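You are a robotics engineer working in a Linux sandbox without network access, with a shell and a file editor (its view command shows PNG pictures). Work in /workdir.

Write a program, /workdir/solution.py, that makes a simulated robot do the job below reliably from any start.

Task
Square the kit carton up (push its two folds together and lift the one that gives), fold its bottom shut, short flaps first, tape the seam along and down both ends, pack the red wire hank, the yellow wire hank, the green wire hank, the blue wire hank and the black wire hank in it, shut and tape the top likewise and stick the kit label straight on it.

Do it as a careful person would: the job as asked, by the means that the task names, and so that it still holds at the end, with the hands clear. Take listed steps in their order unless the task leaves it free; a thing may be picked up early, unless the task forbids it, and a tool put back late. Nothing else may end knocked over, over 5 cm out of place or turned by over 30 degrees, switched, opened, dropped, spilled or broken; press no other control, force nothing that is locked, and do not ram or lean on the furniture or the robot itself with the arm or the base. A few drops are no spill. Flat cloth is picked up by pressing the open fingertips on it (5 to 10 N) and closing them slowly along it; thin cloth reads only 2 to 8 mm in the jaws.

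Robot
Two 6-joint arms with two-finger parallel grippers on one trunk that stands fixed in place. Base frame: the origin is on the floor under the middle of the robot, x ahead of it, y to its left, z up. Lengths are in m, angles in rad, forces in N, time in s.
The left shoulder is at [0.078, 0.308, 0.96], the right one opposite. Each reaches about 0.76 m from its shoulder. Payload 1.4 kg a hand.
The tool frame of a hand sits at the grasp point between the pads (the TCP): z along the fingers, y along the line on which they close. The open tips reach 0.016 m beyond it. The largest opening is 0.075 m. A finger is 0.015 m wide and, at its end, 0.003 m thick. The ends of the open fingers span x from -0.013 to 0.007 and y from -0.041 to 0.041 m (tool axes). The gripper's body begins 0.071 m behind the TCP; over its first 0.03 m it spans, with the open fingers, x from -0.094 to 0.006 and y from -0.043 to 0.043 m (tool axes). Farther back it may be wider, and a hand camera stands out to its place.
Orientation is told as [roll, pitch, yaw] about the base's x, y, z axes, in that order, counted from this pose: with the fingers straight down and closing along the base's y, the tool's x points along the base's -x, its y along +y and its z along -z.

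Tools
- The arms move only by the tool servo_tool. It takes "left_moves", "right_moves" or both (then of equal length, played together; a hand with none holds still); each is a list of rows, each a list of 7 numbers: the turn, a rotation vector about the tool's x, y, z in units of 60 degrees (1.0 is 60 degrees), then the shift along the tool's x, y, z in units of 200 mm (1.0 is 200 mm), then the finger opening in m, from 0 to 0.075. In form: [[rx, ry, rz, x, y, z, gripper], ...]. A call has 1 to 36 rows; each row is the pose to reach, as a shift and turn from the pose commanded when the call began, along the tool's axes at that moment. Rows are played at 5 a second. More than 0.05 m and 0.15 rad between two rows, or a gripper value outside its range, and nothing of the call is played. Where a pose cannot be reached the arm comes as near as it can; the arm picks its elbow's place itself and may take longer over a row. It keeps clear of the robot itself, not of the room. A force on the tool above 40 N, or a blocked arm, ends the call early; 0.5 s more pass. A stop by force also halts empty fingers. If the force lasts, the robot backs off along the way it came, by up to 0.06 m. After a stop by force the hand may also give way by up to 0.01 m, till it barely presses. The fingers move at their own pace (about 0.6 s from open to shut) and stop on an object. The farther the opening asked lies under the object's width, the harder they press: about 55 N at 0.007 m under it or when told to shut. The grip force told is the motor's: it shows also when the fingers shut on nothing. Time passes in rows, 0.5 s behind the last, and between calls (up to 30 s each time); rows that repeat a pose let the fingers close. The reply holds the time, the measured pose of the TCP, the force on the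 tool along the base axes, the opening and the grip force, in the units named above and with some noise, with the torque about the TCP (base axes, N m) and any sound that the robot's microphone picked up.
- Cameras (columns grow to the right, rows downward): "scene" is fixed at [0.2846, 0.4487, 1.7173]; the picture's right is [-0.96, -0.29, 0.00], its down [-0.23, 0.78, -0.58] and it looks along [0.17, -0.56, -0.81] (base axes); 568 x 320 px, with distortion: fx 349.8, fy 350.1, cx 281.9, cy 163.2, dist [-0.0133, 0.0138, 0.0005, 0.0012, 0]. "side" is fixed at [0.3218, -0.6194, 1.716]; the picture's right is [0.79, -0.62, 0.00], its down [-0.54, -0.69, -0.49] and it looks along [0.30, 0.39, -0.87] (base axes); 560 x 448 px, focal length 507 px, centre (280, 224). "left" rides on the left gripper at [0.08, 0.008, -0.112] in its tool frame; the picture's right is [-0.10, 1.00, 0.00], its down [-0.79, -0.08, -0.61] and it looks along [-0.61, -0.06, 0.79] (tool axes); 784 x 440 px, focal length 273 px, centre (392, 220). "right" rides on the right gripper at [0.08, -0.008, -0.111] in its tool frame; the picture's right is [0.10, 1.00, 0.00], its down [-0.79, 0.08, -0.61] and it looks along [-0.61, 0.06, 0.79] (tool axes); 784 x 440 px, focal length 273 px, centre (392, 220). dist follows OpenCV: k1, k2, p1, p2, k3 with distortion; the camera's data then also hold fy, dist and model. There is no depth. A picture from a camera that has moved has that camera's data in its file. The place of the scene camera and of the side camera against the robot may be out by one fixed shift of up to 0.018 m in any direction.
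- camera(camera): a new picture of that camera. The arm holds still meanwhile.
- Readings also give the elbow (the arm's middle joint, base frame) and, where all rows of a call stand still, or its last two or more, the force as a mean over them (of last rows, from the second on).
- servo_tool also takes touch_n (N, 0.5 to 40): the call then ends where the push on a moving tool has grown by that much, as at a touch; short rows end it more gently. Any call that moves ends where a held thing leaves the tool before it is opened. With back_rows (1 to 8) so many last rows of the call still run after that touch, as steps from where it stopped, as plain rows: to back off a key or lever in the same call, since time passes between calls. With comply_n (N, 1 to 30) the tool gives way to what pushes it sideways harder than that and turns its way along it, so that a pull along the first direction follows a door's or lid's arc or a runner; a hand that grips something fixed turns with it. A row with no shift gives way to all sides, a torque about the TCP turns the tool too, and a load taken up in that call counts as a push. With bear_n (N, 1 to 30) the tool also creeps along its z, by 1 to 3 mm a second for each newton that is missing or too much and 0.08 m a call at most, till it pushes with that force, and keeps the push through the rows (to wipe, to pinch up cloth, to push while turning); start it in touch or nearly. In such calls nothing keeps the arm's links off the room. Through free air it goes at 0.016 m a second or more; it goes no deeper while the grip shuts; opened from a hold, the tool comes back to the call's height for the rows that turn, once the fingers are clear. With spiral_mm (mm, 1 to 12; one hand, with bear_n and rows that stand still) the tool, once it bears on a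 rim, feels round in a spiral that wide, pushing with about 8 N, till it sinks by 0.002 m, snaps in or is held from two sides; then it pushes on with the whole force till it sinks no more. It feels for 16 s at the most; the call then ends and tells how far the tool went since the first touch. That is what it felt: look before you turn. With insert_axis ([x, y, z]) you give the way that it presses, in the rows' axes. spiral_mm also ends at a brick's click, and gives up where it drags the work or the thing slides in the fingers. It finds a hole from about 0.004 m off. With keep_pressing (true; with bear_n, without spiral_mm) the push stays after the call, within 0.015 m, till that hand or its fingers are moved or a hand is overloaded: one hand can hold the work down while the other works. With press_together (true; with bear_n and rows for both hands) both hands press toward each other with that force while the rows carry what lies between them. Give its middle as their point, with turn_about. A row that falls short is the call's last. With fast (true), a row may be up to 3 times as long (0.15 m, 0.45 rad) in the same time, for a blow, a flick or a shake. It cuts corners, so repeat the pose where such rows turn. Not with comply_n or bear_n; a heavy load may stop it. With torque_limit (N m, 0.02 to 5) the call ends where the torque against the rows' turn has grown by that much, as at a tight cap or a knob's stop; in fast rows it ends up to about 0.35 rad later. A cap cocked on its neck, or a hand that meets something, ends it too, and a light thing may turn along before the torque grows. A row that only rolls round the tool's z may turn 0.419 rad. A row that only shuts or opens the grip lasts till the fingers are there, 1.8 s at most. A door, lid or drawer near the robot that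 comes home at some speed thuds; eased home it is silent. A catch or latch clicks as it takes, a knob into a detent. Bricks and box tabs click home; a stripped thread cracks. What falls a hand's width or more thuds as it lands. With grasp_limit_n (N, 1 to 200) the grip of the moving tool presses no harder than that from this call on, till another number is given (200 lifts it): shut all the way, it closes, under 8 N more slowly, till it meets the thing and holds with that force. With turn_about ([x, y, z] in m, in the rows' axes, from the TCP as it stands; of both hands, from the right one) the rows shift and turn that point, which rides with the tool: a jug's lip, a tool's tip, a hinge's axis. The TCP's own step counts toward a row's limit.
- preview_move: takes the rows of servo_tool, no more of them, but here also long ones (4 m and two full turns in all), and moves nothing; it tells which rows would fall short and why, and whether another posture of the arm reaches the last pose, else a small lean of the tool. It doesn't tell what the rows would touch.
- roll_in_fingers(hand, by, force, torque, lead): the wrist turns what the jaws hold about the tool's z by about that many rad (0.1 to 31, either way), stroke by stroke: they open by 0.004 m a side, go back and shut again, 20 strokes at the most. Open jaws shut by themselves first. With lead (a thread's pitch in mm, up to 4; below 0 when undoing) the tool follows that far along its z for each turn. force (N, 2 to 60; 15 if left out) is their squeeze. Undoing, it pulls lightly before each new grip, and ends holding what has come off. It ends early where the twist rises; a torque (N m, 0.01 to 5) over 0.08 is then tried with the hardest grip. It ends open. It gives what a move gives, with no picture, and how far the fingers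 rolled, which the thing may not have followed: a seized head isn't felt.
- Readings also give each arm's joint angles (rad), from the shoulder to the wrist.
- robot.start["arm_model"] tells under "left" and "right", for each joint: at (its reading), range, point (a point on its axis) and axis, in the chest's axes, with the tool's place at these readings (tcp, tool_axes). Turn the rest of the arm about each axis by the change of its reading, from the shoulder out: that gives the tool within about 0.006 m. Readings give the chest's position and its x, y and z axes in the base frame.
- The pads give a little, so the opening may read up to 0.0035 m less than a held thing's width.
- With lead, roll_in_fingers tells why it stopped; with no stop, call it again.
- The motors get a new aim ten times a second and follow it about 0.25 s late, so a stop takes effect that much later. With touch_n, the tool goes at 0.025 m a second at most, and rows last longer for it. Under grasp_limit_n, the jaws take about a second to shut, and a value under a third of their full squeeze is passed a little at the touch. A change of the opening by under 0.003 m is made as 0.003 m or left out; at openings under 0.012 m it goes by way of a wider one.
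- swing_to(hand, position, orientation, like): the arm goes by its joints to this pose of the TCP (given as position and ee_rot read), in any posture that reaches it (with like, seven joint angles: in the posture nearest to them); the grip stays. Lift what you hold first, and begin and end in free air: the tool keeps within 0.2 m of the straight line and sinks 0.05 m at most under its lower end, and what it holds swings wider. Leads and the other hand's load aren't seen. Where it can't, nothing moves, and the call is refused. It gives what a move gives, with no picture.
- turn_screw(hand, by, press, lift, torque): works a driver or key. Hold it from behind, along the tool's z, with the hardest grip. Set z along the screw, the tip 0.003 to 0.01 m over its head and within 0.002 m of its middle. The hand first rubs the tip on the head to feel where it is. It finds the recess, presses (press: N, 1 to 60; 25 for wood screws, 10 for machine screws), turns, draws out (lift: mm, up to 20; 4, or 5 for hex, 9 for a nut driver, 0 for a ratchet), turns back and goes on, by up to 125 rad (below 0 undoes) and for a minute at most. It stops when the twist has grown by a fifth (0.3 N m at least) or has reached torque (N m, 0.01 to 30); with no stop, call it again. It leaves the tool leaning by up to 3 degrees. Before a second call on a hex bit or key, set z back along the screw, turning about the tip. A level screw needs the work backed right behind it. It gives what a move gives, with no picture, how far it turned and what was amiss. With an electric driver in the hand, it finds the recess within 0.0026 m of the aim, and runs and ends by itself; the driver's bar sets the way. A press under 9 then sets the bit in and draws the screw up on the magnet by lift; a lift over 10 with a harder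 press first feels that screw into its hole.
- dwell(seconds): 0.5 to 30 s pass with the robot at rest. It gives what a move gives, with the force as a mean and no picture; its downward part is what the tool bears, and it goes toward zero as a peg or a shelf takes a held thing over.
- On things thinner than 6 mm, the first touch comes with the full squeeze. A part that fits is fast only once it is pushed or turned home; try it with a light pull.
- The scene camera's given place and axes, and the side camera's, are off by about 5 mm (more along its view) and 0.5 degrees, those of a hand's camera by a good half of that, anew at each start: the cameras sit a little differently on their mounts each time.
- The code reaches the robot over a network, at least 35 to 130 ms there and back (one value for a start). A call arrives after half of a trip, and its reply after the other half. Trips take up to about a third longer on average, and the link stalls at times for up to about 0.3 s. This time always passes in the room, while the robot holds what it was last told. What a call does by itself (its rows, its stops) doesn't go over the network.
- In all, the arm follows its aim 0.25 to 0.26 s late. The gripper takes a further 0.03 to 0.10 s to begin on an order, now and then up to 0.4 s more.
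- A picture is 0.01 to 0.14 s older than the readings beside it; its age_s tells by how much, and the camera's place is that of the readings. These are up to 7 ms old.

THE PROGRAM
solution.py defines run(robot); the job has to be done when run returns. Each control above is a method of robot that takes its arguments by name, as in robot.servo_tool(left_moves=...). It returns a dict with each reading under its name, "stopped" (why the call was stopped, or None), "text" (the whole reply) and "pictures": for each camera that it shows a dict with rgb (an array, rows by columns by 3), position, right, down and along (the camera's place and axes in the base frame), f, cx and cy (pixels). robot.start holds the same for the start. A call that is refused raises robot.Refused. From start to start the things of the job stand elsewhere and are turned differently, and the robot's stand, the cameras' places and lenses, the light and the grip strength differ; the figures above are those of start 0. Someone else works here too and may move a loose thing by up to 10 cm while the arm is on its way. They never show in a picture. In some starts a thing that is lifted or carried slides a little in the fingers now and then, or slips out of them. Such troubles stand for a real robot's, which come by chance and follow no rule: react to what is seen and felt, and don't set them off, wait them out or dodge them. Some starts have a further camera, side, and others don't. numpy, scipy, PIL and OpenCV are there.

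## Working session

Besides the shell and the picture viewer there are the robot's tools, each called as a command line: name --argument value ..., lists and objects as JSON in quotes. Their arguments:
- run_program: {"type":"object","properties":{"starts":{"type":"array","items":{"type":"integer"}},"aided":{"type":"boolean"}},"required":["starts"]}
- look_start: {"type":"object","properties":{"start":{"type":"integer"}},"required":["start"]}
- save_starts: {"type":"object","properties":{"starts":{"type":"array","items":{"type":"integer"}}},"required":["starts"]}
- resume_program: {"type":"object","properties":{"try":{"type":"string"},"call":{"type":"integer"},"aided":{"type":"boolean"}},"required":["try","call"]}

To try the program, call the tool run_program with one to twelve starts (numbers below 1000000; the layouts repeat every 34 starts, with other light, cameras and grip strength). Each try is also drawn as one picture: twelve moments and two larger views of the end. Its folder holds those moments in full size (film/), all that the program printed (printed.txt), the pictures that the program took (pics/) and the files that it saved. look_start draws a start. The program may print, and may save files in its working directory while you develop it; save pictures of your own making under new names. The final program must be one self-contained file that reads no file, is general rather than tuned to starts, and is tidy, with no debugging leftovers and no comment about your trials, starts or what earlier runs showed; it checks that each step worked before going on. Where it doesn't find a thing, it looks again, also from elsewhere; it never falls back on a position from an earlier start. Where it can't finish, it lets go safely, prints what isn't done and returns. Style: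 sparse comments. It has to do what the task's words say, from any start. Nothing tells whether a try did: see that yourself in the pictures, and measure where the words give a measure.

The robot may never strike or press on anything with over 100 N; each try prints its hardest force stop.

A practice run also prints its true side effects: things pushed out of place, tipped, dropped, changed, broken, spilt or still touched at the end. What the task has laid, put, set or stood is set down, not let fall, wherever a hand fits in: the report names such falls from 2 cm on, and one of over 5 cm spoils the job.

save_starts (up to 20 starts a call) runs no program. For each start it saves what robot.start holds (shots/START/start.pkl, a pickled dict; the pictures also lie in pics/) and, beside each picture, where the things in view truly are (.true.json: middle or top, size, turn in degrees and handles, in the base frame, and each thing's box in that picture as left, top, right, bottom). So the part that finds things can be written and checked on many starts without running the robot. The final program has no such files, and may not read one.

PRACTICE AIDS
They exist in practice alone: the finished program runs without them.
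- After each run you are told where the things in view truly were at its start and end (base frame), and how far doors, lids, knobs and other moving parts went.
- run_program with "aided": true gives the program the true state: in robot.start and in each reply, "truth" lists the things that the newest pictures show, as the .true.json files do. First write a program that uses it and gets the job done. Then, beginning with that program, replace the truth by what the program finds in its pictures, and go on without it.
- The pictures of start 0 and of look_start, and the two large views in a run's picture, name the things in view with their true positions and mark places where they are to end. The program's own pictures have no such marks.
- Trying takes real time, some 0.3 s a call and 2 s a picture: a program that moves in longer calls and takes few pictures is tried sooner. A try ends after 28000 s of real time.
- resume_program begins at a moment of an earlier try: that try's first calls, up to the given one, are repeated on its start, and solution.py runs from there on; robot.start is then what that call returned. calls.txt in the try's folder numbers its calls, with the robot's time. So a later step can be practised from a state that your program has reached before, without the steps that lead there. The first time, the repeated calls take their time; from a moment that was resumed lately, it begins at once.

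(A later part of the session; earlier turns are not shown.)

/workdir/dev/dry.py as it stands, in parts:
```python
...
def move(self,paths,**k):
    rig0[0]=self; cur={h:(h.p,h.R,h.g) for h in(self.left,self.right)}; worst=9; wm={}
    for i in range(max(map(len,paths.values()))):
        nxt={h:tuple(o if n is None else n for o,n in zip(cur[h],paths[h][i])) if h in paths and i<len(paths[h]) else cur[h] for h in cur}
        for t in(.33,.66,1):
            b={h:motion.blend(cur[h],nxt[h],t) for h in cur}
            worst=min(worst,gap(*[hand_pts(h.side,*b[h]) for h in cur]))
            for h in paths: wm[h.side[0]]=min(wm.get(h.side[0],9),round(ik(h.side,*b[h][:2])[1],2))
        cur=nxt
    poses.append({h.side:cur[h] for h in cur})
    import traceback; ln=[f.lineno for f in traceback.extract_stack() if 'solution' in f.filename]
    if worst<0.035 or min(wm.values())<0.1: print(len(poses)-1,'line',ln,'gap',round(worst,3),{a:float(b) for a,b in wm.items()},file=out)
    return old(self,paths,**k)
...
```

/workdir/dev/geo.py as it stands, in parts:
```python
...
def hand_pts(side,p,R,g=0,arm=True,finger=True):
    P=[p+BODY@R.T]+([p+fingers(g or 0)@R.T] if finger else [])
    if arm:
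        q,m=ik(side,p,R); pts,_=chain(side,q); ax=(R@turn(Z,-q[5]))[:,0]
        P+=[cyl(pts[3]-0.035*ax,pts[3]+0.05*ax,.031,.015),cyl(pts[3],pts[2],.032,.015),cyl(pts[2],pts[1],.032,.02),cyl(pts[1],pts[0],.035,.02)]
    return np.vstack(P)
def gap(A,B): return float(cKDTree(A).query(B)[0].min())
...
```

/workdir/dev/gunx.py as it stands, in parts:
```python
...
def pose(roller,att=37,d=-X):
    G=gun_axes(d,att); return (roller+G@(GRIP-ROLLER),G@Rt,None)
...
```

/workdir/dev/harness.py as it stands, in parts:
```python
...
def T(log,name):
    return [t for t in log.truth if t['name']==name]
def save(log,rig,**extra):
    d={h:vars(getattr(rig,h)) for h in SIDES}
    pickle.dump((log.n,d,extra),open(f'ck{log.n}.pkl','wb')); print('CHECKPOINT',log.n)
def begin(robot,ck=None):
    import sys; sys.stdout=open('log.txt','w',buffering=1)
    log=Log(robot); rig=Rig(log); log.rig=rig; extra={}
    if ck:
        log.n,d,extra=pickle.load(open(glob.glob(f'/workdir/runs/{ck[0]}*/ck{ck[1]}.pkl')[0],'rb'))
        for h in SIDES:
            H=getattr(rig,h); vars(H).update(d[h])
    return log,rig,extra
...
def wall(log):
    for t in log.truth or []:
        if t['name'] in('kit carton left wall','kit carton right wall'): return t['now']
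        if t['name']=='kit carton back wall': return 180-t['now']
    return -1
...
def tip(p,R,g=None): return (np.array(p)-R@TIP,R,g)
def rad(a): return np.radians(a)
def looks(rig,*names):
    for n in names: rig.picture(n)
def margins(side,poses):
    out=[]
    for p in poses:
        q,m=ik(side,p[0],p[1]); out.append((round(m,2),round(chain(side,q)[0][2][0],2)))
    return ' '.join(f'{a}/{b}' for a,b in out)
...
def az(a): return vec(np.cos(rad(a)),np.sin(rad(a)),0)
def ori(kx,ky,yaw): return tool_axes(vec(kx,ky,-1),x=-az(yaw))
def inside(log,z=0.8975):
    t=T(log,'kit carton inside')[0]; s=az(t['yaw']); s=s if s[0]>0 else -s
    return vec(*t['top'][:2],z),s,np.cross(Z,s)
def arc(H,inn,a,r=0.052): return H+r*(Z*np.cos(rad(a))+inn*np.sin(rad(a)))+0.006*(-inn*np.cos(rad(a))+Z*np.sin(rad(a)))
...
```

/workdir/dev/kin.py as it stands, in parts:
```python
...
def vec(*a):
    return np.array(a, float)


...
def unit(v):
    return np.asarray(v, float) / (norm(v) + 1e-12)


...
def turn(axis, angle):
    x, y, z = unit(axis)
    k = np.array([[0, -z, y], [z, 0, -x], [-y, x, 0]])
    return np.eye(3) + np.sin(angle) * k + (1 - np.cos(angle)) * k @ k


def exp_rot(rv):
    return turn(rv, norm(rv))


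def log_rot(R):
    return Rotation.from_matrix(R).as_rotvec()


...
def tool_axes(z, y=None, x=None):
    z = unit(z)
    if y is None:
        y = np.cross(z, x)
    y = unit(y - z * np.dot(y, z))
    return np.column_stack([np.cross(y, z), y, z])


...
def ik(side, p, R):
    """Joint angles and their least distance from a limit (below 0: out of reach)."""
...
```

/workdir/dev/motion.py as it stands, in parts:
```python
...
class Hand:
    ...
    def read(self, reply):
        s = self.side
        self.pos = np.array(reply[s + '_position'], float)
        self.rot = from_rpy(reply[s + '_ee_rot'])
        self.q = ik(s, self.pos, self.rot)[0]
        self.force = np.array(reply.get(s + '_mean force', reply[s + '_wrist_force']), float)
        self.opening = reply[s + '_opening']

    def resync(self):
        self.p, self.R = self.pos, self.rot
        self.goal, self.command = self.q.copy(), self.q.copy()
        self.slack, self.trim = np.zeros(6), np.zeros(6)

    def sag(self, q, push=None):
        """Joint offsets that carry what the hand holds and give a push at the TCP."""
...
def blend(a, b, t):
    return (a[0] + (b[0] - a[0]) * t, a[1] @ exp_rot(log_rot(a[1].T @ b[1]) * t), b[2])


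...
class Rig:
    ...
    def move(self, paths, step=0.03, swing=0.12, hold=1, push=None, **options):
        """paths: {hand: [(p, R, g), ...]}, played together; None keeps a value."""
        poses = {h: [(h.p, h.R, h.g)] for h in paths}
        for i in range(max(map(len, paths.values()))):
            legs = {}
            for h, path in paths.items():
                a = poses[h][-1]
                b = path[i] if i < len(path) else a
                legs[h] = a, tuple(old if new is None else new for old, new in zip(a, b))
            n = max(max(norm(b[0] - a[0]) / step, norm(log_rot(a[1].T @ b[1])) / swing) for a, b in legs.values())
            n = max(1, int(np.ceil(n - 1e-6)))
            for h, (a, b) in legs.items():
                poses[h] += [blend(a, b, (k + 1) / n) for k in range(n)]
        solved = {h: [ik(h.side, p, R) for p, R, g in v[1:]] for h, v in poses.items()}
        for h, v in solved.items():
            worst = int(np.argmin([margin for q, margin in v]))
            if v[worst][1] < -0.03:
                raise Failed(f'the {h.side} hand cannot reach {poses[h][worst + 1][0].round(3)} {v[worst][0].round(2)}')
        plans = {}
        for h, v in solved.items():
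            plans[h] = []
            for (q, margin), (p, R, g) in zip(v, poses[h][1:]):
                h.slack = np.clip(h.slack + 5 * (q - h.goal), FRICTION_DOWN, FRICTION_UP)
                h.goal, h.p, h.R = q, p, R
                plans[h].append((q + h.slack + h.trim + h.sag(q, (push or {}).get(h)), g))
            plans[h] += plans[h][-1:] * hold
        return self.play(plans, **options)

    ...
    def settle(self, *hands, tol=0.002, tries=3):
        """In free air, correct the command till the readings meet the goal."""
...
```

```bash
cd /workdir; cat runs/027_start20/log.txt | tail -n +8; python dev/sheet.py 027 3 0.65 138-200
```

```text
#137 t226.8  L[0.552 -0.005 0.955][0.22 -0.69 -1.01] F[0. -1. 2.] o0.0 e[1 0 -1][-1 0 0] R[0.352 -0.194 0.958][0.01 -0.43 0.71] F[2. -0. 2.] o0.0 e[4 -1 -1][0 0 1]
      C[0.411, -0.045, 0.856] yaw-140.0 tilt90 FBF=1 KBF=-6 LTF=5 LW=75 RW=75
#138 t227.8  R[0.35 -0.191 0.955][0.01 -0.42 0.7 ] F[6. 0. 4.] o0.0 e[2 1 -4][0 1 0]
      C[0.411, -0.045, 0.856] yaw-140.0 tilt90 FBF=1 KBF=-6 LW=75 RW=75
#139 t228.9  R[0.347 -0.192 0.956][0.01 -0.42 0.69] F[8. 1. 2.] o0.0 e[-1 0 -4][0 1 0]
#140 t229.9  R[0.348 -0.193 0.958][0.01 -0.43 0.69] F[4. -2. -4.] o0.0 e[0 0 -2][0 0 0]
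      C[0.411, -0.045, 0.856] yaw-140.0 tilt90 FBF=1 KBF=-6 LTF=5 LW=75 RW=75
#141 cam scene (1.1s)
#142 cam left (1.0s)
#143 cam right (1.4s)
CHECKPOINT 143
#144 t232.5  L[0.522 -0.04 0.971][0.04 -0.72 -0.87] F[6. -0. 7.] o0.0 e[20 7 22][-1 -5 2] R[0.378 -0.16 0.94 ][0.04 -0.56 0.66] F[6. 0. 4.] o0.0 e[-20 -9 -9][-2 5 -1]
      C[0.429, -0.046, 0.856] yaw-132.0 tilt90 FBF=-2 KBF=-6 LBF=15 LTF=5 LW=73 RBF=11 RW=73
#145 t234.8  L[0.53 -0.048 0.961][-0.02 -0.75 -0.81] F[-8. 13. 4.] o0.0 e[41 11 46][-2 -10 4] R[0.401 -0.144 0.916][0.03 -0.71 0.66] F[-6. -6. 12.] o0.0 e[-10 -5 3][-1 2 -1]
      C[0.464, -0.052, 0.856] yaw-121.0 tilt90 FBF=-13 KBF=-6 LBF=24 LW=55 RBF=8 RW=55
#146 cam scene (1.4s)
#147 t237.1  L[0.522 -0.034 0.967][0.06 -0.69 -0.9 ] F[-1. 1. -4.] o0.0 e[8 4 8][-2 -2 1] R[0.384 -0.162 0.955][0.01 -0.55 0.68] F[-5. -2. -6.] o0.0 e[-2 -1 -4][0 1 0]
      C[0.436, -0.06, 0.856] yaw-114.0 tilt90 FBF=-3 KBF=-6 LBF=10 LTF=5 LW=60 RBF=2 RW=60
#148 t239.6  L[0.529 -0.051 0.942][-0.03 -0.71 -0.82] F[-9. 11. 6.] o0.0 e[38 6 54][-4 -10 3] R[0.435 -0.138 0.921][-0.08 -0.76 0.73] F[-9. -6. 10.] o0.0 e[26 3 33][1 -8 -1]
      C[0.47, -0.052, 0.856] yaw-112.0 tilt90 FBF=-20 KBF=-12 LBF=27 LW=41 RBF=17 RW=41
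#149 cam scene (1.2s)
#150 t241.9  L[0.507 -0.052 0.947][-0.09 -0.68 -0.81] F[1. -0. -5.] o0.0 e[10 -1 4][-2 -2 1] R[0.4 -0.149 0.937][-0.01 -0.68 0.71] F[0. 1. -6.] o0.0 e[-2 -2 -5][-1 0 0]
      C[0.423, -0.06, 0.865] yaw-110.0 tilt95 FBF=-20 KBF=-12 LBF=19 LTF=4 LW=41 RBF=17 RW=41
#151 t244.2  L[0.523 -0.057 0.918][-0.07 -0.63 -0.82] F[-13. 8. 6.] o0.0 e[21 -7 47][-4 -6 1] R[0.439 -0.136 0.919][-0.06 -0.69 0.72] F[-8. -9. 14.] o0.0 e[39 13 48][5 -11 -1]
      C[0.471, -0.046, 0.856] yaw-109.0 tilt90 FBF=-20 KBF=-14 LBF=20 LTF=3 LW=18 RBF=15 RW=18
#152 cam scene (1.3s)
#153 t246.8  L[0.498 -0.058 0.925][-0.16 -0.64 -0.76] F[12. -10. 3.] o0.0 e[8 1 1][-1 -1 1] R[0.413 -0.138 0.925][-0.02 -0.77 0.73] F[0. 2. -5.] o0.0 e[3 2 3][0 -2 1]
      C[0.437, -0.044, 0.858] yaw-107.0 tilt92 FBF=-19 KBF=-13 LBF=18 LTF=2 LW=21 RBF=14 RW=21
#154 t248.4  L[0.533 -0.022 1.005][0.26 -0.71 -1.04] F[0. 1. -4.] o0.0 e[4 2 -4][-1 0 0] R[0.369 -0.174 1.005][0.01 -0.41 0.69] F[-9. -2. -6.] o0.0 e[0 0 -8][0 1 0]
      C[0.396, -0.108, 0.912] yaw-125.0 tilt102 FBF=-19 KBF=-8 LBF=12 LW=54 RBF=12 RTF=-1 RW=54
#155 cam scene (1.6s)
#156 cam left (1.3s)
#157 cam right (1.4s)
CHECKPOINT 157
/workdir/runs/027_start20 9
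```

View /workdir/out/a.png

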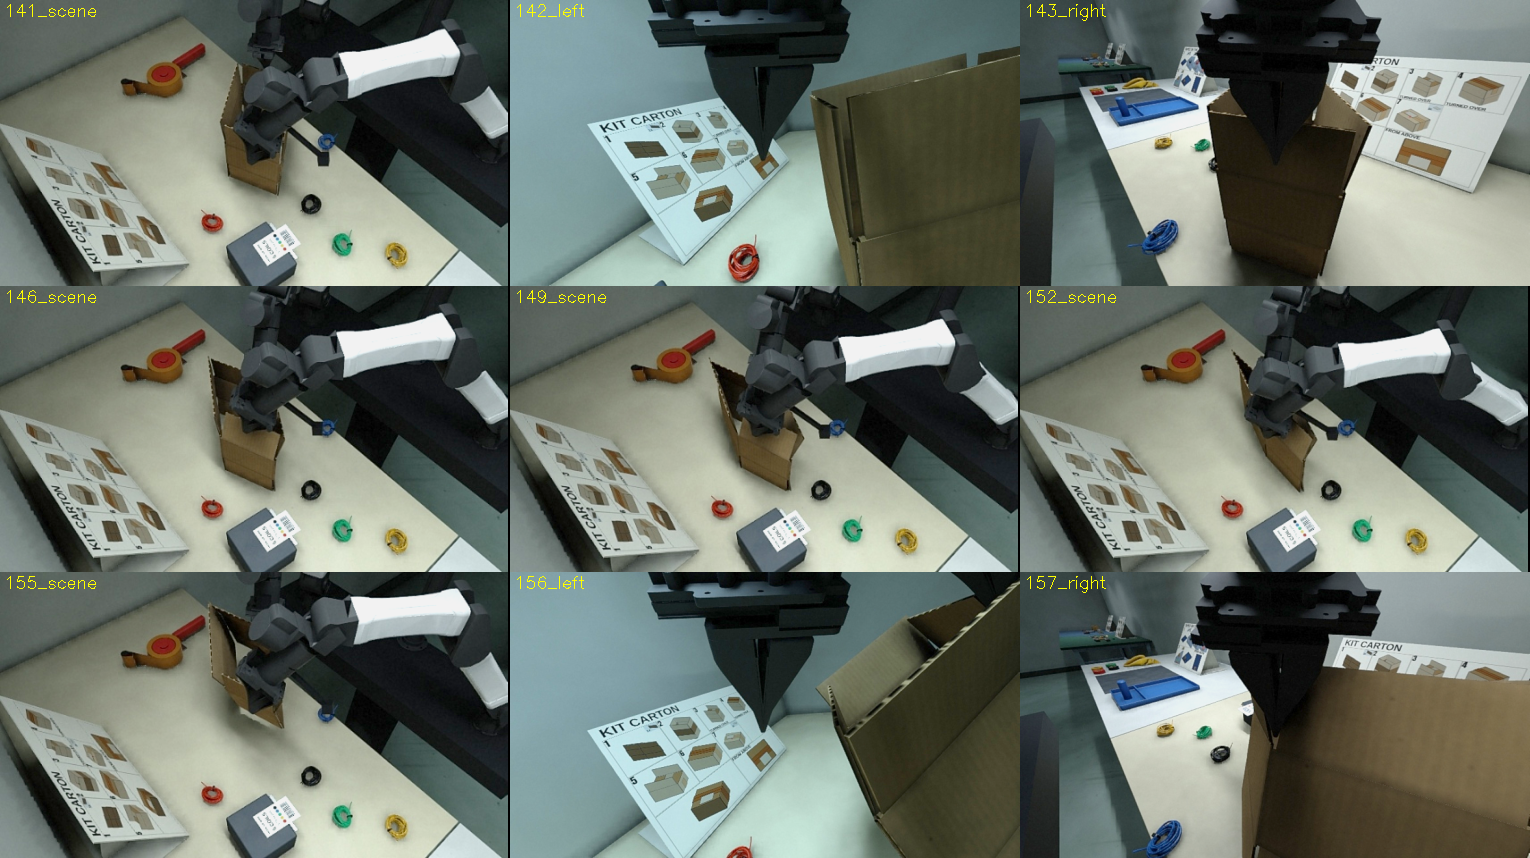

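```bash
cd /workdir; cat runs/021_start20/solution.py; cat runs/021_start20/log.txt | sed "s/{'stops so far': [0-9]*}//" | cut -c1-200 | tail -40
```

```text
import sys; sys.path.insert(0,'/workdir/dev')
from harness import *
def run(robot):
    log,rig,_=begin(robot,('020',91)); R=rig.right; L=rig.left
    Rr=R.R
    rig.go(R,R.p+vec(0,-0.1,-0.03),step=0.015)
    rig.call('dwell',seconds=5)
    rig.move({R:[(R.p+vec(0,-0.08,0),None,None)],L:[(L.p+vec(0.0,-0.08,0),None,None)]},push={L:-5*Z},step=0.01)
    looks(rig,'scene','left')
    save(log,rig)
    for top,wait in ((110,0),(110,15),(130,0),(145,0)):
        c,u,v=carton_truth(log)
        H=c+0.1*u+0.0035*Z
        arc=lambda t,r=0.125: H+r*(np.cos(rad(t))*u+np.sin(rad(t))*Z)+0.007*(np.sin(rad(t))*u-np.cos(rad(t))*Z)
        rig.move({R:[tip(arc(t),Rr) for t in np.linspace(40,top,8)]},step=0.02)
        if wait: rig.call('dwell',seconds=wait)
        rig.move({R:[tip(arc(t),Rr) for t in np.linspace(top,50,8)]+[tip(arc(50)+0.04*u,Rr)]},step=0.02)
        looks(rig,'scene','left')
    save(log,rig)
#92 t132.0  R[0.505 -0.299 0.845][0.34 -0.35 0.12] F[-12. 3. -0.] o0.0 e[-3 6 4][1 1 0] 
      C[0.509, -0.057, 0.742] yaw-87.0 tilt0 LW=62 RW=62
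#93 t137.6 dwell L[0.395 -0.049 0.76 ][0.83 -0.33 -1.76] F[-5. 4. 12.] o0.0 R[0.505 -0.3 0.845][0.34 -0.35 0.12] F[-12. 3. -0.] o0.0 
#94 t140.1  L[0.401 -0.117 0.761][0.84 -0.29 -1.72] F[-2. 9. 10.] o0.0 e[12 8 10][1 -3 3] R[0.506 -0.379 0.844][0.34 -0.35 0.12] F[-12. 6. 0.] o0.0 e[-2 6 3][1 0 0] 
      C[0.519, -0.091, 0.742] yaw-84.0 tilt0 LW=57 RW=57
#95 cam scene (1.4s)
#96 cam left (1.2s)
CHECKPOINT 96
#97 t145.1  R[0.516 -0.158 0.875][0.32 -0.34 0.12] F[8. 0. 1.] o0.0 e[-2 2 -2][0 1 0] 
      C[0.519, -0.092, 0.742] yaw-84.0 tilt0 KTF=-1 RW=110
#98 t148.0  R[0.533 -0.318 0.852][0.34 -0.36 0.12] F[-13. 4. -1.] o0.0 e[-2 4 4][1 0 0] 
      C[0.519, -0.092, 0.742] yaw-84.0 tilt0 LW=61 RW=61
#99 cam scene (1.9s)
#100 cam left (1.3s)
#101 t152.3  R[0.516 -0.161 0.875][0.31 -0.35 0.13] F[10. -1. 1.] o0.0 e[-2 1 -2][0 1 0] 
      C[0.519, -0.092, 0.742] yaw-84.0 tilt0 KTF=-1 RW=109
#102 t167.9 dwell L[0.401 -0.117 0.761][0.84 -0.29 -1.72] F[-2. 7. 10.] o0.0 R[0.515 -0.16 0.875][0.32 -0.35 0.13] F[8. -1. 2.] o0.0 
#103 t170.7  R[0.533 -0.319 0.851][0.34 -0.35 0.12] F[-13. 4. -1.] o0.0 e[-2 3 3][1 0 0] 
      C[0.519, -0.092, 0.742] yaw-84.0 tilt0 LW=61 RW=61
#104 cam scene (1.2s)
#105 cam left (1.1s)
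#106 t175.0  R[0.512 -0.123 0.864][0.31 -0.35 0.13] F[1. -2. 4.] o0.0 e[-2 -1 7][0 0 0] 
      C[0.519, -0.092, 0.742] yaw-84.0 tilt0 KTF=-1 RW=126
#107 t179.3  R[0.533 -0.318 0.851][0.34 -0.36 0.12] F[-14. 4. -1.] o0.0 e[-2 4 3][1 0 0] 
      C[0.519, -0.092, 0.742] yaw-84.0 tilt0 LW=70 RW=70
#108 cam scene (1.0s)
#109 cam left (1.1s)
#110 t183.6  R[0.507 -0.108 0.854][0.3 -0.35 0.12] F[-1. -6. 11.] o0.0 e[-4 -9 19][-1 1 0] 
      C[0.519, -0.094, 0.743] yaw-85.0 tilt2 FBF=2 KTF=-5 RW=135
#111 t187.8  R[0.533 -0.318 0.851][0.33 -0.36 0.12] F[-15. 3. -1.] o0.0 e[-2 5 3][1 0 0] 
      C[0.519, -0.094, 0.742] yaw-85.0 tilt0 LW=82 RW=82
#112 cam scene (1.3s)
#113 cam left (1.1s)
CHECKPOINT 113
```

```bash
cd /workdir; cat >> dev/harness.py <<'E'
def walls(log):
    """centre of the rim and, for each flap, the middle of its hinge and its inward normal"""
    t=T(log,'kit carton')[0]; c,s,w=inside(log); th=rad(wall(log)); u=az(t['yaw']); f=vec(*t['centre'][:2],c[2])
    n=unit((c-f)*vec(1,1,0)); n=np.cross(Z,u)*np.sign(np.cross(Z,u)@n); side=u*np.cos(th)+n*np.sin(th)
    m=f+0.07*side; k=np.cross(Z,side); k=k*np.sign(k@s)
    return m,s,w,{'near':(m-0.1*s,k),'far':(m+0.1*s,-k),'left':(m+0.07*side*np.sign(side@w),-w),'right':(m-0.07*side*np.sign(side@w),w)}
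E
cat > solution.py <<'E'
import sys; sys.path.insert(0,'/workdir/dev')
from harness import *
def run(robot):
    log,rig,_=begin(robot,('027',143)); R=rig.right; L=rig.left
    rig.move({L:[(L.p+vec(0,0.05,0.06),ori(.9,-.5,-50),None),(vec(0.36,0.2,1.0),ori(.5,-.4,-40),None)]})
    looks(rig,'scene'); c,s,w,F=walls(log); print(c,F)
    H,inn=F['near']; Rr=tool_axes(-Z-0.1*inn,x=-inn)
    def at(a,out=0,up=0):
        off=max(0,0.015*np.tan(rad(46-a)))
        return tip(arc(H,inn,a,0.055)+(off+out)*(-inn*np.cos(rad(a))+Z*np.sin(rad(a)))+up*Z,Rr,0.04)
    rig.move({R:[at(0,0.02,0.02),at(0,0.0,0.02)]}); rig.settle(R)
    looks(rig,'right','left')
    for a,f in ((0,3),(10,5),(20,6),(30,6),(45,5),(60,4),(75,3),(90,3)):
        rig.move({R:[at(a)]},step=0.008,push={R:-f*Z})
    looks(rig,'right','left','scene')
    save(log,rig)
    rig.move({R:[at(a) for a in (70,50,30,10)]},step=0.015)
    rig.move({R:[at(a) for a in (30,50,70,90,105,120)]},step=0.015,push={R:-3*Z})
    rig.move({R:[at(a) for a in (100,80,60,40,20)]},step=0.015)
    rig.move({R:[at(a) for a in (50,70,90,105,120,135,150)]},step=0.015,push={R:-3*Z})
    looks(rig,'left')
    rig.move({R:[at(a) for a in (130,100,80,60,40)]},step=0.015)
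    looks(rig,'right','left','scene')
    save(log,rig)
E
python dev/dry.py 027 143
```

```text
1 line [11] gap 0.244 {'r': 0.02}
2 line [14] gap 0.245 {'r': 0.05}
3 line [14] gap 0.245 {'r': 0.07}
4 line [14] gap 0.243 {'r': 0.05}
5 line [14] gap 0.243 {'r': 0.03}
6 line [14] gap 0.244 {'r': 0.02}
7 line [14] gap 0.246 {'r': 0.03}
8 line [14] gap 0.249 {'r': 0.04}
9 line [14] gap 0.25 {'r': 0.08}
10 line [17] gap 0.243 {'r': 0.02}
11 line [18] gap 0.243 {'r': 0.02}
12 line [19] gap 0.243 {'r': 0.02}
13 line [20] gap 0.244 {'r': 0.02}
14 line [22] gap 0.244 {'r': 0.02}
dry run ok
```

resume_program --try "runs/027_start20" --call 143 --aided true

```text
start 20: the program ran to its end; ended at 264 s after 27 calls; force stops 0; side effects: none; picture: runs/028_start20/film.png
truly, at the start (base frame, m): kit carton middle [0.497, -0.132, 0.742], turned -83.0 degrees; wire hank middle [0.654, -0.028, 0.753], turned -131.0 degrees; kit carton inside top [0.458, -0.137, 0.813], turned -83.0 degrees; wire hank middle [0.385, 0.316, 0.753], turned -86.0 degrees; wire hank middle [0.45, 0.219, 0.753], turned 1.0 degrees; wire hank middle [0.305, -0.012, 0.753], turned -104.0 degrees; wire hank middle [0.444, 0.095, 0.753], turned 32.0 degrees; kit label middle [0.598, 0.134, 0.815], turned -96.0 degrees; kit carton left bottom flap middle [0.416, -0.112, 0.748], turned to 0.0 degrees (shut 90.0, open 0.0); kit carton front bottom flap middle [0.416, -0.142, 0.742], turned to 0.0 degrees (shut 90.0, open 0.0); kit carton back bottom flap middle [0.434, -0.281, 0.751], turned to 0.0 degrees (shut 90.0, open 0.0); kit carton left wall middle [0.493, -0.102, 0.748], turned to 2.0 degrees (shut 90.0, open 0.0); kit carton right bottom flap middle [0.442, -0.31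, 0.744], turned to -0.0 degrees (shut 90.0, open 0.0); kit carton back wall middle [0.515, -0.27, 0.751], turned to 178.0 degrees (shut 90.0, open 0.0); kit carton right wall middle [0.518, -0.3, 0.744], turned to 2.0 degrees (shut 90.0, open 0.0); kit carton left top flap middle [0.57, -0.092, 0.748], turned to 0.0 degrees (shut 90.0, open 0.0)
truly, at the end (base frame, m): kit carton middle [0.515, -0.002, 0.856], turned -147.0 degrees; wire hank middle [0.666, -0.028, 0.753], turned -138.0 degrees; kit carton inside top [0.554, -0.062, 0.896], turned -147.0 degrees; wire hank middle [0.385, 0.316, 0.753], turned -86.0 degrees; wire hank middle [0.45, 0.219, 0.753], turned 1.0 degrees; wire hank middle [0.259, -0.021, 0.753], turned -88.0 degrees; wire hank middle [0.444, 0.095, 0.753], turned 32.0 degrees; kit label middle [0.598, 0.134, 0.815], turned -96.0 degrees; kit carton right bottom flap middle [0.475, -0.115, 0.929], turned to 29.5 degrees (shut 90.0, open 0.0); kit carton right wall middle [0.459, -0.122, 0.856], turned to 81.8 degrees (shut 90.0, open 0.0); kit carton back bottom flap middle [0.578, -0.137, 0.937], turned to -8.5 degrees (shut 90.0, open 0.0); kit carton right top flap middle [0.459, -0.122, 0.779], turned to 0.1 degrees (shut 90.0, open 0.0); kit carton front bottom flap middle [0.515, -0.002, 0.938], turned to 0.8 degrees (shut 90.0, open 0.0); kit carton back wall middle [0.575, -0.132, 0.856], turned to 98.2 degrees (shut 90.0, open 0.0); kit carton back top flap middle [0.575, -0.133, 0.775], turned to -0.3 degrees (shut 90.0, open 0.0); kit carton front top flap middle [0.515, -0.002, 0.775], turned to 0.8 degrees (shut 90.0, open 0.0)
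truly, parts that move: kit carton left bottom flap turns from 90 (shut) to 0 (open) degrees: 0 at the start, 0 to 0 on the way, 0 at the end; kit carton front bottom flap turns from 90 (shut) to 0 (open) degrees: 0 at the start, 0 to 0.8 on the way, 0.8 at the end; kit carton back bottom flap turns from 90 (shut) to 0 (open) degrees: 0 at the start, -12 to 0 on the way, -8.5 at the end; kit carton left wall turns from 90 (shut) to 0 (open) degrees: 2 at the start, 2 to 85.1 on the way, 75.3 at the end; kit carton right bottom flap turns from 90 (shut) to 0 (open) degrees: -0 at the start, -0 to 56.9 on the way, 29.5 at the end; kit carton back wall turns from 90 (shut) to 0 (open) degrees: 178 at the start, 94.9 to 178 on the way, 98.2 at the end; kit carton right wall turns from 90 (shut) to 0 (open) degrees: 2 at the start, 2 to 85.1 on the way, 81.8 at the end; kit carton left top flap turns from 90 (shut) to 0 (open) degrees: 0 at the start, 0 to 4.6 on the way, 4.6 at the end
```

```bash
cd /workdir; cat runs/028_start20/log.txt; python dev/sheet.py 028 3 0.65
```

```text
#144 t233.7  L[0.361 0.2 1. ][0.02 -0.59 -0.71] F[6. -2. 3.] o0.0 e[1 0 0][-1 -1 0]
      C[0.411, -0.045, 0.856] yaw-140.0 tilt90 FBF=1 KBF=-6 RW=75
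#145 cam scene (1.2s)
[ 0.441 -0.108  0.897] {'near': (array([ 0.364, -0.173,  0.897]), array([ 0.904,  0.427, -0.   ])), 'far': (array([ 0.518, -0.044,  0.897]), array([-0.904, -0.427,  0.   ])), 'left': (array([ 0.411, -0.045,  0.897]), array([ 0.643, -0.766, -0.   ])), 'right': (array([ 0.471, -0.172,  0.897]), array([-0.643,  0.766,  0.   ]))}
#146 t236.1  R[0.345 -0.182 0.985][-0. 0.1 0.45] F[-10. -6. -5.] o0.04 e[1 0 -4][0 0 1]
      C[0.412, -0.046, 0.856] yaw-139.0 tilt90 FBF=1 KBF=-6 RBF=1 RW=75
#147 t237.1  R[0.344 -0.183 0.986][-0. 0.11 0.44] F[-2. -0. -5.] o0.04 e[0 -1 -2][0 0 0]
#148 t238.2  R[0.344 -0.183 0.988][0. 0.1 0.44] F[-1. 1. -6.] o0.04 e[0 -1 -1][0 0 0]
#149 cam right (1.5s)
#150 cam left (1.1s)
#151 t239.9  R[0.345 -0.182 0.969][0. 0.09 0.44] F[10. 5. 6.] o0.04 e[2 0 0][0 0 0]
#152 t241.1  R[0.352 -0.177 0.968][0. 0.13 0.44] F[-12. -6. -0.] o0.04 e[-5 -1 -3][-1 2 0]
      C[0.412, -0.046, 0.856] yaw-139.0 tilt90 FBF=1 KBF=-6 RBF=8 RW=75
#153 t242.3  R[0.362 -0.171 0.967][0.01 0.14 0.45] F[-10. -8. -0.] o0.04 e[-7 -1 -3][-1 2 0]
      C[0.418, -0.042, 0.856] yaw-139.0 tilt90 FBF=1 KBF=-6 RBF=12 RW=75
#154 t243.6  R[0.37 -0.168 0.966][0.01 0.15 0.45] F[-11. -6. 1.] o0.04 e[-10 -2 -1][-1 3 0]
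      C[0.418, -0.042, 0.856] yaw-139.0 tilt90 FBF=1 KBF=-6 RBF=19 RW=75
#155 t245.0  R[0.387 -0.159 0.957][0. 0.14 0.45] F[-13. -8. -0.] o0.04 e[-8 -1 0][-1 2 0]
      C[0.419, -0.041, 0.856] yaw-139.0 tilt90 FBF=1 KBF=-8 RBF=35 RW=75
#156 t246.2  R[0.396 -0.155 0.949][0. 0.13 0.45] F[-14. -7. 1.] o0.04 e[-8 -1 3][-1 2 0]
      C[0.419, -0.041, 0.856] yaw-139.0 tilt90 FBF=1 KBF=-12 RBF=45 RW=75
#157 t247.4  R[0.403 -0.149 0.938][0.01 0.13 0.44] F[-3. -3. 5.] o0.04 e[-7 2 5][0 2 0]
      C[0.432, -0.034, 0.856] yaw-141.0 tilt90 FBF=1 KBF=-10 RBF=48 RW=78
#158 t248.7  R[0.404 -0.147 0.925][0.01 0.12 0.44] F[-0. -1. 9.] o0.04 e[-9 2 6][0 1 0]
      C[0.447, -0.028, 0.856] yaw-142.0 tilt90 FBF=1 KBF=-9 RBF=49 RW=79
#159 cam right (1.2s)
#160 cam left (1.2s)
#161 cam scene (1.1s)
CHECKPOINT 161
#162 t251.5  R[0.357 -0.173 0.97 ][0.01 0.1 0.44] F[12. 6. 3.] o0.04 e[0 3 -1][0 1 0]
      C[0.465, -0.018, 0.856] yaw-142.0 tilt90 FBF=1 KBF=-8 RBF=24 RW=78
#163 t254.3  R[0.41 -0.143 0.913][0.02 0.05 0.44] F[9. 3. 12.] o0.04 e[1 8 21][2 -2 0]
      C[0.465, -0.018, 0.856] yaw-142.0 tilt90 FBF=1 FTF=1 KBF=-9 KTF=-1 RBF=48 RW=79
#164 t257.2  R[0.368 -0.167 0.969][0.02 0.1 0.44] F[11. 5. 5.] o0.04 e[-1 4 -1][1 1 0]
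      C[0.484, -0.009, 0.856] yaw-142.0 tilt90 FBF=1 FTF=1 KBF=-8 KTF=-1 RBF=25 RW=79
#165 t260.8  R[0.439 -0.129 0.898][0.02 0.09 0.44] F[-16. -8. -1.] o0.04 e[-1 8 -1][1 0 0]
      C[0.514, 0.001, 0.856] yaw-144.0 tilt90 FBF=1 FTF=1 KBF=-9 RBF=57 RW=81
#166 cam left (1.1s)
#167 t264.0  R[0.39 -0.157 0.957][0.01 0.11 0.44] F[12. 6. 3.] o0.04 e[0 3 -4][0 1 0]
      C[0.515, -0.002, 0.856] yaw-147.0 tilt90 FBF=1 FTF=1 KBF=-8 RBF=30 RW=82
#168 cam right (1.7s)
#169 cam left (1.1s)
#170 cam scene (0.9s)
CHECKPOINT 170
/workdir/runs/028_start20 12
```

View /workdir/out/a.png

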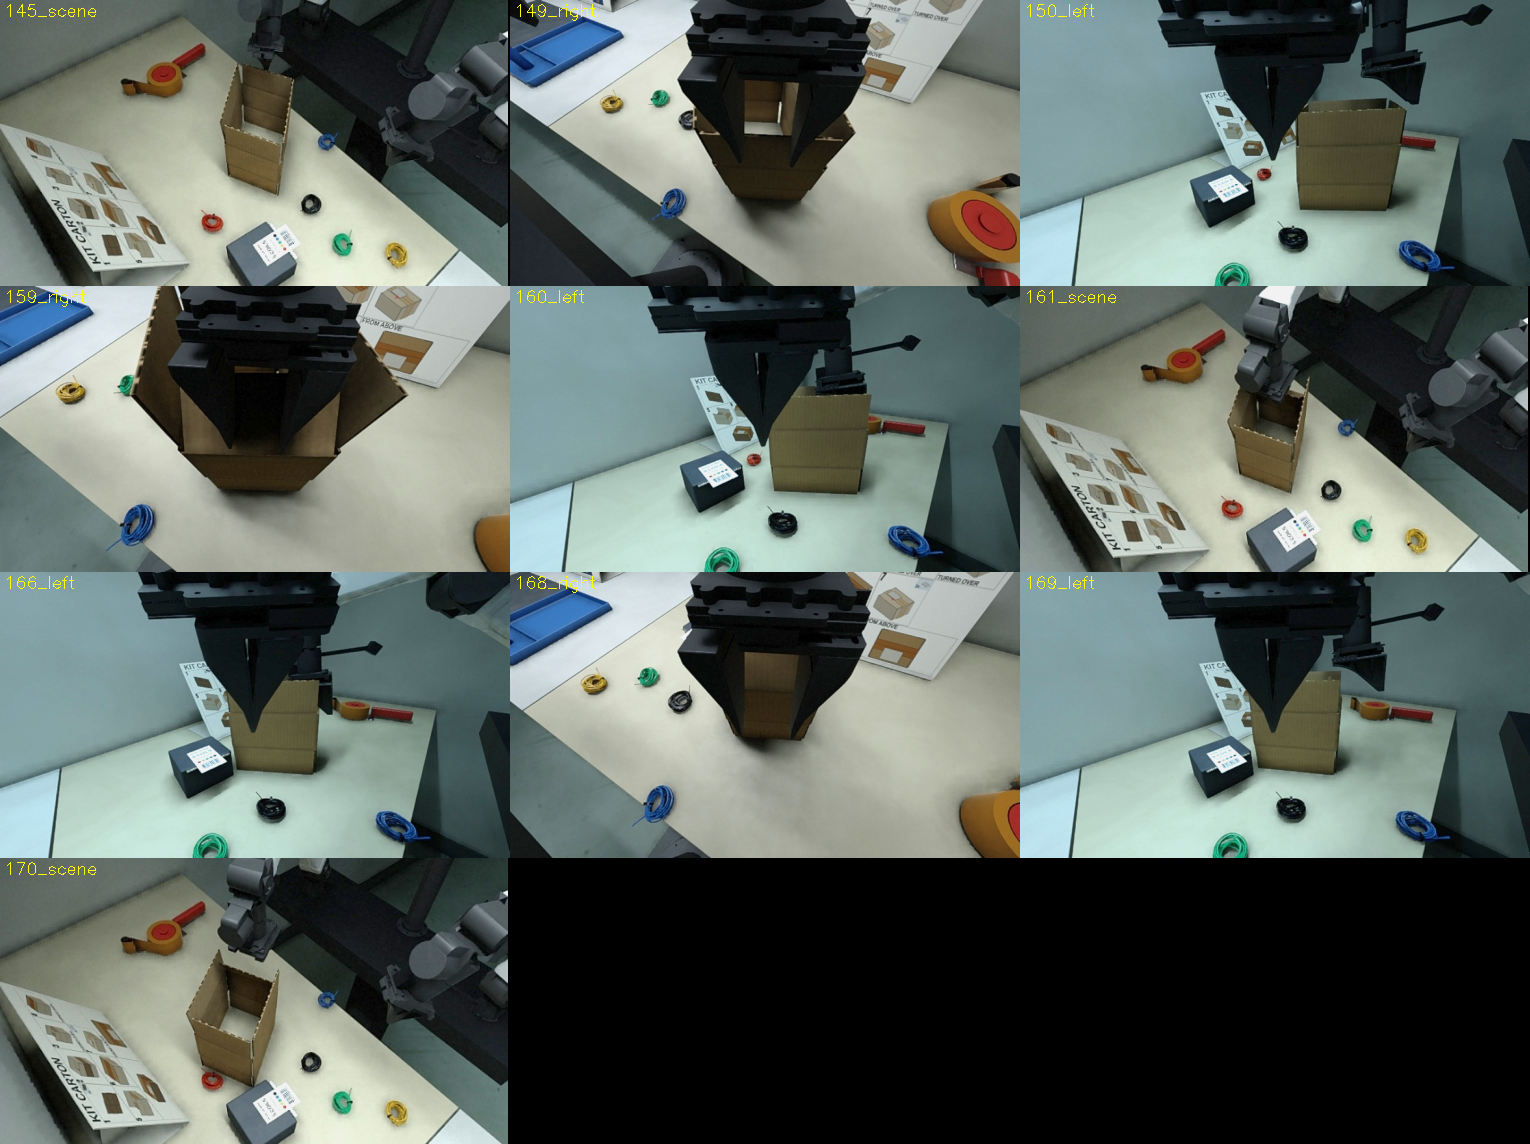

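```bash
cd /workdir; python - <<'E'
s=open('/workdir/dev/motion.py').read()
s=s.replace('''        """paths: {hand: [(p, R, g), ...]}, played together; None keeps a value."""
        poses = {h: [(h.p, h.R, h.g)] for h in paths}
''','''        """paths: {hand: [(p, R, g[, push]), ...]}, played together; None keeps a value."""
        poses = {h: [(h.p, h.R, h.g, h.push)] for h in paths}
''')
s=s.replace('''                legs[h] = a, tuple(old if new is None else new for old, new in zip(a, b))
''','''                force = b[3] if len(b) > 3 else (push or {}).get(h)
                wrench = np.zeros(6) if force is None else np.r_[force, np.zeros(6 - len(force))]
                legs[h] = a, (*(old if new is None else new for old, new in zip(a[:3], b)), wrench)
''')
s=s.replace("[ik(h.side, p, R) for p, R, g in v[1:]]","[ik(h.side, *pose[:2]) for pose in v[1:]]")
s=s.replace('''for (q, margin), (p, R, g) in zip(v, poses[h][1:]):''','''for (q, margin), (p, R, g, wrench) in zip(v, poses[h][1:]):''')
s=s.replace("h.goal, h.p, h.R = q, p, R\n                plans[h].append((q + h.slack + h.trim + h.sag(q, (push or {}).get(h)), g))","h.goal, h.p, h.R, h.push = q, p, R, wrench\n                plans[h].append((q + h.slack + h.trim + h.sag(q, wrench), g))")
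s=s.replace("a[1] @ exp_rot(log_rot(a[1].T @ b[1]) * t), b[2])","a[1] @ exp_rot(log_rot(a[1].T @ b[1]) * t), b[2], a[3] + (b[3] - a[3]) * t)")
s=s.replace("self.slack, self.trim = np.zeros(6), np.zeros(6)","self.slack, self.trim, self.push = np.zeros((3, 6))")
open('/workdir/dev/motion.py','w').write(s)
s=open('/workdir/dev/dry.py').read()
s=s.replace("motion.blend(cur[h],nxt[h],t)","motion.blend((*cur[h],0),(*nxt[h],0),t)[:3]")
open('/workdir/dev/dry.py','w').write(s)
s=open('/workdir/dev/harness.py').read()
s=s.replace("s=s if s[0]>0 else -s","s=s if s[0]+s[1]>0 else -s")
s+='''
def folder(c,inn,half,a,lean,f=0,out=0,up=0,r=0.054,g=0.055):
    n=inn*np.cos(rad(a))-Z*np.sin(rad(a))
    R=tool_axes(inn*np.sin(rad(lean))-Z*np.cos(rad(lean)),x=-inn)
    p=c-half*inn+r*(Z*np.cos(rad(a))+inn*np.sin(rad(a)))-0.006*n-out*inn+up*Z
    return (*tip(p,R,g),f*n)
'''
open('/workdir/dev/harness.py','w').write(s)
E
cat > solution.py <<'E'
import sys; sys.path.insert(0,'/workdir/dev')
from harness import *
def run(robot):
    log,rig,_=begin(robot,('023',132)); R=rig.right; L=rig.left
    c,s,w=inside(log); c2=vec(0.45,-0.14,c[2])
    way=[(R.p+0.03*Z,None,None)]
    for k in (0.5,1):
        Q=turn(Z,rad(90*k)); p=c+(c2-c)*k+Q@(R.p-c+vec(0.008,0,0.006)); way.append((p+0.024*Z,Q@R.R,None))
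    rig.move({R:way+[(p,None,None)]})
    rig.move({R:[(None,None,0.03)]},hold=2)
    rig.move({R:[(R.p+0.06*Z,turn(Y,-0.3)@R.R,None)]})
    looks(rig,'scene'); c,s,w,F=walls(log); print(c,s)
    def both(seq): return {h:[folder(c,e*s,0.1,lean=40,**k) for k in seq] for h,e in((L,-1),(R,1))}
    rig.move(both([dict(a=0,out=0.03,up=0.06),dict(a=0,out=0.03)])); rig.settle(L,R)
    looks(rig,'scene','left','right'); save(log,rig)
    rig.move(both([dict(a=0)]),step=0.01)
    for seq in ((5,10,20),(30,40),(50,60,70),(80,90),(100,110,120)):
        rig.move(both([dict(a=a,f=min(4,a/6)) for a in seq]),step=0.01)
    looks(rig,'scene','left','right'); save(log,rig)
    rig.move(both([dict(a=a) for a in (100,80,60)]+[dict(a=60,up=0.08,out=0.04)]),step=0.015)
    looks(rig,'scene','left','right')
    save(log,rig)
E
python dev/dry.py 023 132
```

```text
0 line [9] gap 0.349 {'r': -0.22}Traceback (most recent call last):
  File "/workdir/dev/dry.py", line 42, in <module>
    try: runpy.run_path('/workdir/solution.py')['run'](Fake()); print('dry run ok',file=out)
         ~~~~~~~~~~~~~~~~~~~~~~~~~~~~~~~~~~~~~~~~~~~~~^^^^^^^^
  File "/workdir/solution.py", line 9, in run
    rig.move({R:way+[(p,None,None)]})
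    ~~~~~~~~^^^^^^^^^^^^^^^^^^^^^^^^^
  File "/workdir/dev/dry.py", line 39, in move
    return old(self,paths,**k)
  File "/workdir/dev/motion.py", line 119, in move
    raise Failed(f'the {h.side} hand cannot reach {poses[h][worst + 1][0].round(3)} {v[worst][0].round(2)}')
motion.Failed: the right hand cannot reach [ 0.521 -0.155  0.985] [ 0.24  1.03  0.24  1.76 -0.42 -1.3 ]
```

```bash
cd /workdir; sed -i 's/rad(90\*k)/rad(-90*k)/; s/turn(Y,-0.3)@R.R/None/; s/c2=vec(0.45,-0.14/c2=vec(0.44,-0.14/' solution.py; python dev/dry.py 023 132 2>&1 | tail -8
```

```text
    rig.move({R:way+[(p,None,None)]})
    ~~~~~~~~^^^^^^^^^^^^^^^^^^^^^^^^^
  File "/workdir/dev/dry.py", line 39, in move
    return old(self,paths,**k)
  File "/workdir/dev/motion.py", line 119, in move
    raise Failed(f'the {h.side} hand cannot reach {poses[h][worst + 1][0].round(3)} {v[worst][0].round(2)}')
motion.Failed: the right hand cannot reach [ 0.369 -0.125  0.985] [0.59 0.47 1.22 1.7  0.36 2.2 ]
0 line [9] gap 0.211 {'r': -0.17}
```

```bash
cd /workdir; sed -i 's/rad(-90\*k)/rad(90*k)/; s/c2=vec(0.44,-0.14/c2=vec(0.405,-0.16/; s/(R.p+0.06\*Z,None,None)/(R.p+0.05*Z,turn(Y,-0.25)@R.R,None)/' solution.py; python dev/dry.py 023 132 2>&1 | tail -8
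```

```text
    rig.move(both([dict(a=0,out=0.03,up=0.06),dict(a=0,out=0.03)])); rig.settle(L,R)
    ~~~~~~~~^^^^^^^^^^^^^^^^^^^^^^^^^^^^^^^^^^^^^^^^^^^^^^^^^^^^^^^
  File "/workdir/dev/dry.py", line 39, in move
    return old(self,paths,**k)
  File "/workdir/dev/motion.py", line 119, in move
    raise Failed(f'the {h.side} hand cannot reach {poses[h][worst + 1][0].round(3)} {v[worst][0].round(2)}')
motion.Failed: the left hand cannot reach [ 0.624 -0.117  1.022] [-0.58  1.23  0.24  2.28  0.36  2.68]
3 line [14] gap 0.119 {'l': -2.52, 'r': 0.67}
```

```bash
cd /workdir/dev; python - <<'E'
from geo import *
for c in (vec(.405,-.16,.8975),vec(.46,-.16,.8975),vec(.5,-.2,.8975),vec(.46,-.16,.83)):
  for half,lean in ((0.1,40),(0.07,55)):
    for side,e in(('left',-1),('right',1)):
        ps=[folder(c,e*Y,half,lean=lean,**k) for k in [dict(a=0,out=0.03,up=0.06),dict(a=0),dict(a=60),dict(a=90),dict(a=120)]]
        print(c,half,side,margins(side,ps))
    print([round(gap(*[hand_pts(sd,*folder(c,e*Y,half,a,lean)[:3]) for sd,e in(('left',-1),('right',1))]),3) for a in (60,75,90)])
E
```

```text
[ 0.405 -0.16   0.897] 0.1 left 0.41/0.38 0.58/0.38 0.46/0.38 0.5/0.38 0.6/0.38
[ 0.405 -0.16   0.897] 0.1 right -0.17/0.42 0.15/0.41 0.37/0.41 0.5/0.4 0.5/0.4
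[0.085, 0.071, 0.064]
[ 0.405 -0.16   0.897] 0.07 left 0.71/0.37 0.82/0.37 0.74/0.37 0.77/0.37 0.85/0.37
[ 0.405 -0.16   0.897] 0.07 right -0.22/0.43 0.13/0.42 0.43/0.41 0.48/0.41 0.46/0.41
[0.043, 0.03, 0.023]
[ 0.46  -0.16   0.897] 0.1 left 0.09/0.43 0.25/0.43 0.14/0.43 0.17/0.43 0.26/0.43
[ 0.46  -0.16   0.897] 0.1 right -0.29/0.47 0.07/0.47 0.28/0.46 0.41/0.46 0.49/0.46
[0.085, 0.071, 0.064]
[ 0.46  -0.16   0.897] 0.07 left 0.37/0.42 0.52/0.42 0.4/0.42 0.43/0.42 0.51/0.42
[ 0.46  -0.16   0.897] 0.07 right -0.33/0.48 0.05/0.48 0.34/0.46 0.48/0.46 0.46/0.46
[0.043, 0.03, 0.023]
[ 0.5   -0.2    0.897] 0.1 left -0.27/0.45 -0.15/0.46 -0.28/0.45 -0.25/0.45 -0.16/0.46
[ 0.5   -0.2    0.897] 0.1 right -0.58/0.5 -0.18/0.51 0.08/0.51 0.21/0.5 0.3/0.51
[0.085, 0.071, 0.064]
[ 0.5   -0.2    0.897] 0.07 left 0.01/0.46 0.12/0.46 -0.02/0.46 0.0/0.46 0.07/0.46
[ 0.5   -0.2    0.897] 0.07 right -0.69/0.51 -0.24/0.52 0.08/0.51 0.21/0.51 0.29/0.51
[0.043, 0.03, 0.023]
[ 0.46 -0.16  0.83] 0.1 left 0.37/0.43 0.47/0.43 0.32/0.43 0.33/0.43 0.39/0.43
[ 0.46 -0.16  0.83] 0.1 right 0.02/0.47 0.32/0.47 0.48/0.46 0.52/0.46 0.5/0.46
[0.085, 0.071, 0.064]
[ 0.46 -0.16  0.83] 0.07 left 0.63/0.42 0.7/0.42 0.56/0.42 0.55/0.42 0.6/0.42
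[ 0.46 -0.16  0.83] 0.07 right -0.04/0.48 0.23/0.48 0.44/0.46 0.48/0.46 0.46/0.46
[0.043, 0.03, 0.023]
```

resume_program --try "runs/023_start20" --call 132 --aided true

```text
start 20: the program crashed; ended at 225 s after 4 calls; force stops 0; side effects: none; picture: runs/029_start20/film.png
truly, at the start (base frame, m): kit carton middle [0.497, -0.132, 0.742], turned -83.0 degrees; wire hank middle [0.654, -0.028, 0.753], turned -131.0 degrees; kit carton inside top [0.458, -0.137, 0.813], turned -83.0 degrees; wire hank middle [0.385, 0.316, 0.753], turned -86.0 degrees; wire hank middle [0.45, 0.219, 0.753], turned 1.0 degrees; wire hank middle [0.305, -0.012, 0.753], turned -104.0 degrees; wire hank middle [0.444, 0.095, 0.753], turned 32.0 degrees; kit label middle [0.598, 0.134, 0.815], turned -96.0 degrees; kit carton left bottom flap middle [0.416, -0.112, 0.748], turned to 0.0 degrees (shut 90.0, open 0.0); kit carton front bottom flap middle [0.416, -0.142, 0.742], turned to 0.0 degrees (shut 90.0, open 0.0); kit carton back bottom flap middle [0.434, -0.281, 0.751], turned to 0.0 degrees (shut 90.0, open 0.0); kit carton left wall middle [0.493, -0.102, 0.748], turned to 2.0 degrees (shut 90.0, open 0.0); kit carton right bottom flap middle [0.442, -0.31, 0.744], turned to -0.0 degrees (shut 90.0, open 0.0); kit carton back wall middle [0.515, -0.27, 0.751], turned to 178.0 degrees (shut 90.0, open 0.0); kit carton right wall middle [0.518, -0.3, 0.744], turned to 2.0 degrees (shut 90.0, open 0.0); kit carton left top flap middle [0.57, -0.092, 0.748], turned to 0.0 degrees (shut 90.0, open 0.0)
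truly, at the end (base frame, m): kit carton middle [0.342, -0.13, 0.856], turned -90.0 degrees; wire hank middle [0.666, -0.028, 0.753], turned -138.0 degrees; kit carton inside top [0.414, -0.131, 0.896], turned -90.0 degrees; wire hank middle [0.385, 0.316, 0.753], turned -86.0 degrees; wire hank middle [0.45, 0.219, 0.753], turned 1.0 degrees; wire hank middle [0.259, -0.021, 0.753], turned -88.0 degrees; wire hank middle [0.444, 0.095, 0.753], turned 32.0 degrees; kit label middle [0.598, 0.134, 0.815], turned -96.0 degrees; kit carton back bottom flap middle [0.482, -0.174, 0.938], turned to -5.5 degrees (shut 90.0, open 0.0); kit carton right bottom flap middle [0.409, -0.254, 0.934], turned to -0.0 degrees (shut 90.0, open 0.0); kit carton back wall middle [0.479, -0.174, 0.856], turned to 107.8 degrees (shut 90.0, open 0.0); kit carton front bottom flap middle [0.343, -0.13, 0.938], turned to 0.8 degrees (shut 90.0, open 0.0); kit carton left bottom flap middle [0.412, -0.05, 0.934], turned to 0.0 degrees (shut 90.0, open 0.0); kit carton right wall middle [0.409, -0.254, 0.856], turned to 72.2 degrees (shut 90.0, open 0.0); kit carton left wall middle [0.412, -0.05, 0.856], turned to 72.2 degrees (shut 90.0, open 0.0); kit carton back top flap middle [0.479, -0.174, 0.775], turned to -0.6 degrees (shut 90.0, open 0.0)
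truly, parts that move: kit carton left bottom flap turns from 90 (shut) to 0 (open) degrees: 0 at the start, 0 to 0 on the way, 0 at the end; kit carton front bottom flap turns from 90 (shut) to 0 (open) degrees: 0 at the start, 0 to 0.8 on the way, 0.8 at the end; kit carton back bottom flap turns from 90 (shut) to 0 (open) degrees: 0 at the start, -5.5 to 0 on the way, -5.5 at the end; kit carton left wall turns from 90 (shut) to 0 (open) degrees: 2 at the start, 2 to 85.1 on the way, 72.2 at the end; kit carton right bottom flap turns from 90 (shut) to 0 (open) degrees: -0 at the start, -0 to -0 on the way, -0 at the end; kit carton back wall turns from 90 (shut) to 0 (open) degrees: 178 at the start, 94.9 to 178 on the way, 107.8 at the end; kit carton right wall turns from 90 (shut) to 0 (open) degrees: 2 at the start, 2 to 85.1 on the way, 72.2 at the end; kit carton left top flap turns from 90 (shut) to 0 (open) degrees: 0 at the start, 0 to 0 on the way, 0 at the end
Traceback (most recent call last):
  File "solution.py", line 14, in run
    rig.move(both([dict(a=0,out=0.03,up=0.06),dict(a=0,out=0.03)])); rig.settle(L,R)
    ~~~~~~~~^^^^^^^^^^^^^^^^^^^^^^^^^^^^^^^^^^^^^^^^^^^^^^^^^^^^^^^
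  File "/workdir/dev/motion.py", line 119, in move
    raise Failed(f'the {h.side} hand cannot reach {poses[h][worst + 1][0].round(3)} {v[worst][0].round(2)}')
motion.Failed: the right hand cannot reach [ 0.409 -0.3    1.022] [-0.21  0.39  1.23  1.69 -0.68 -1.84]
```

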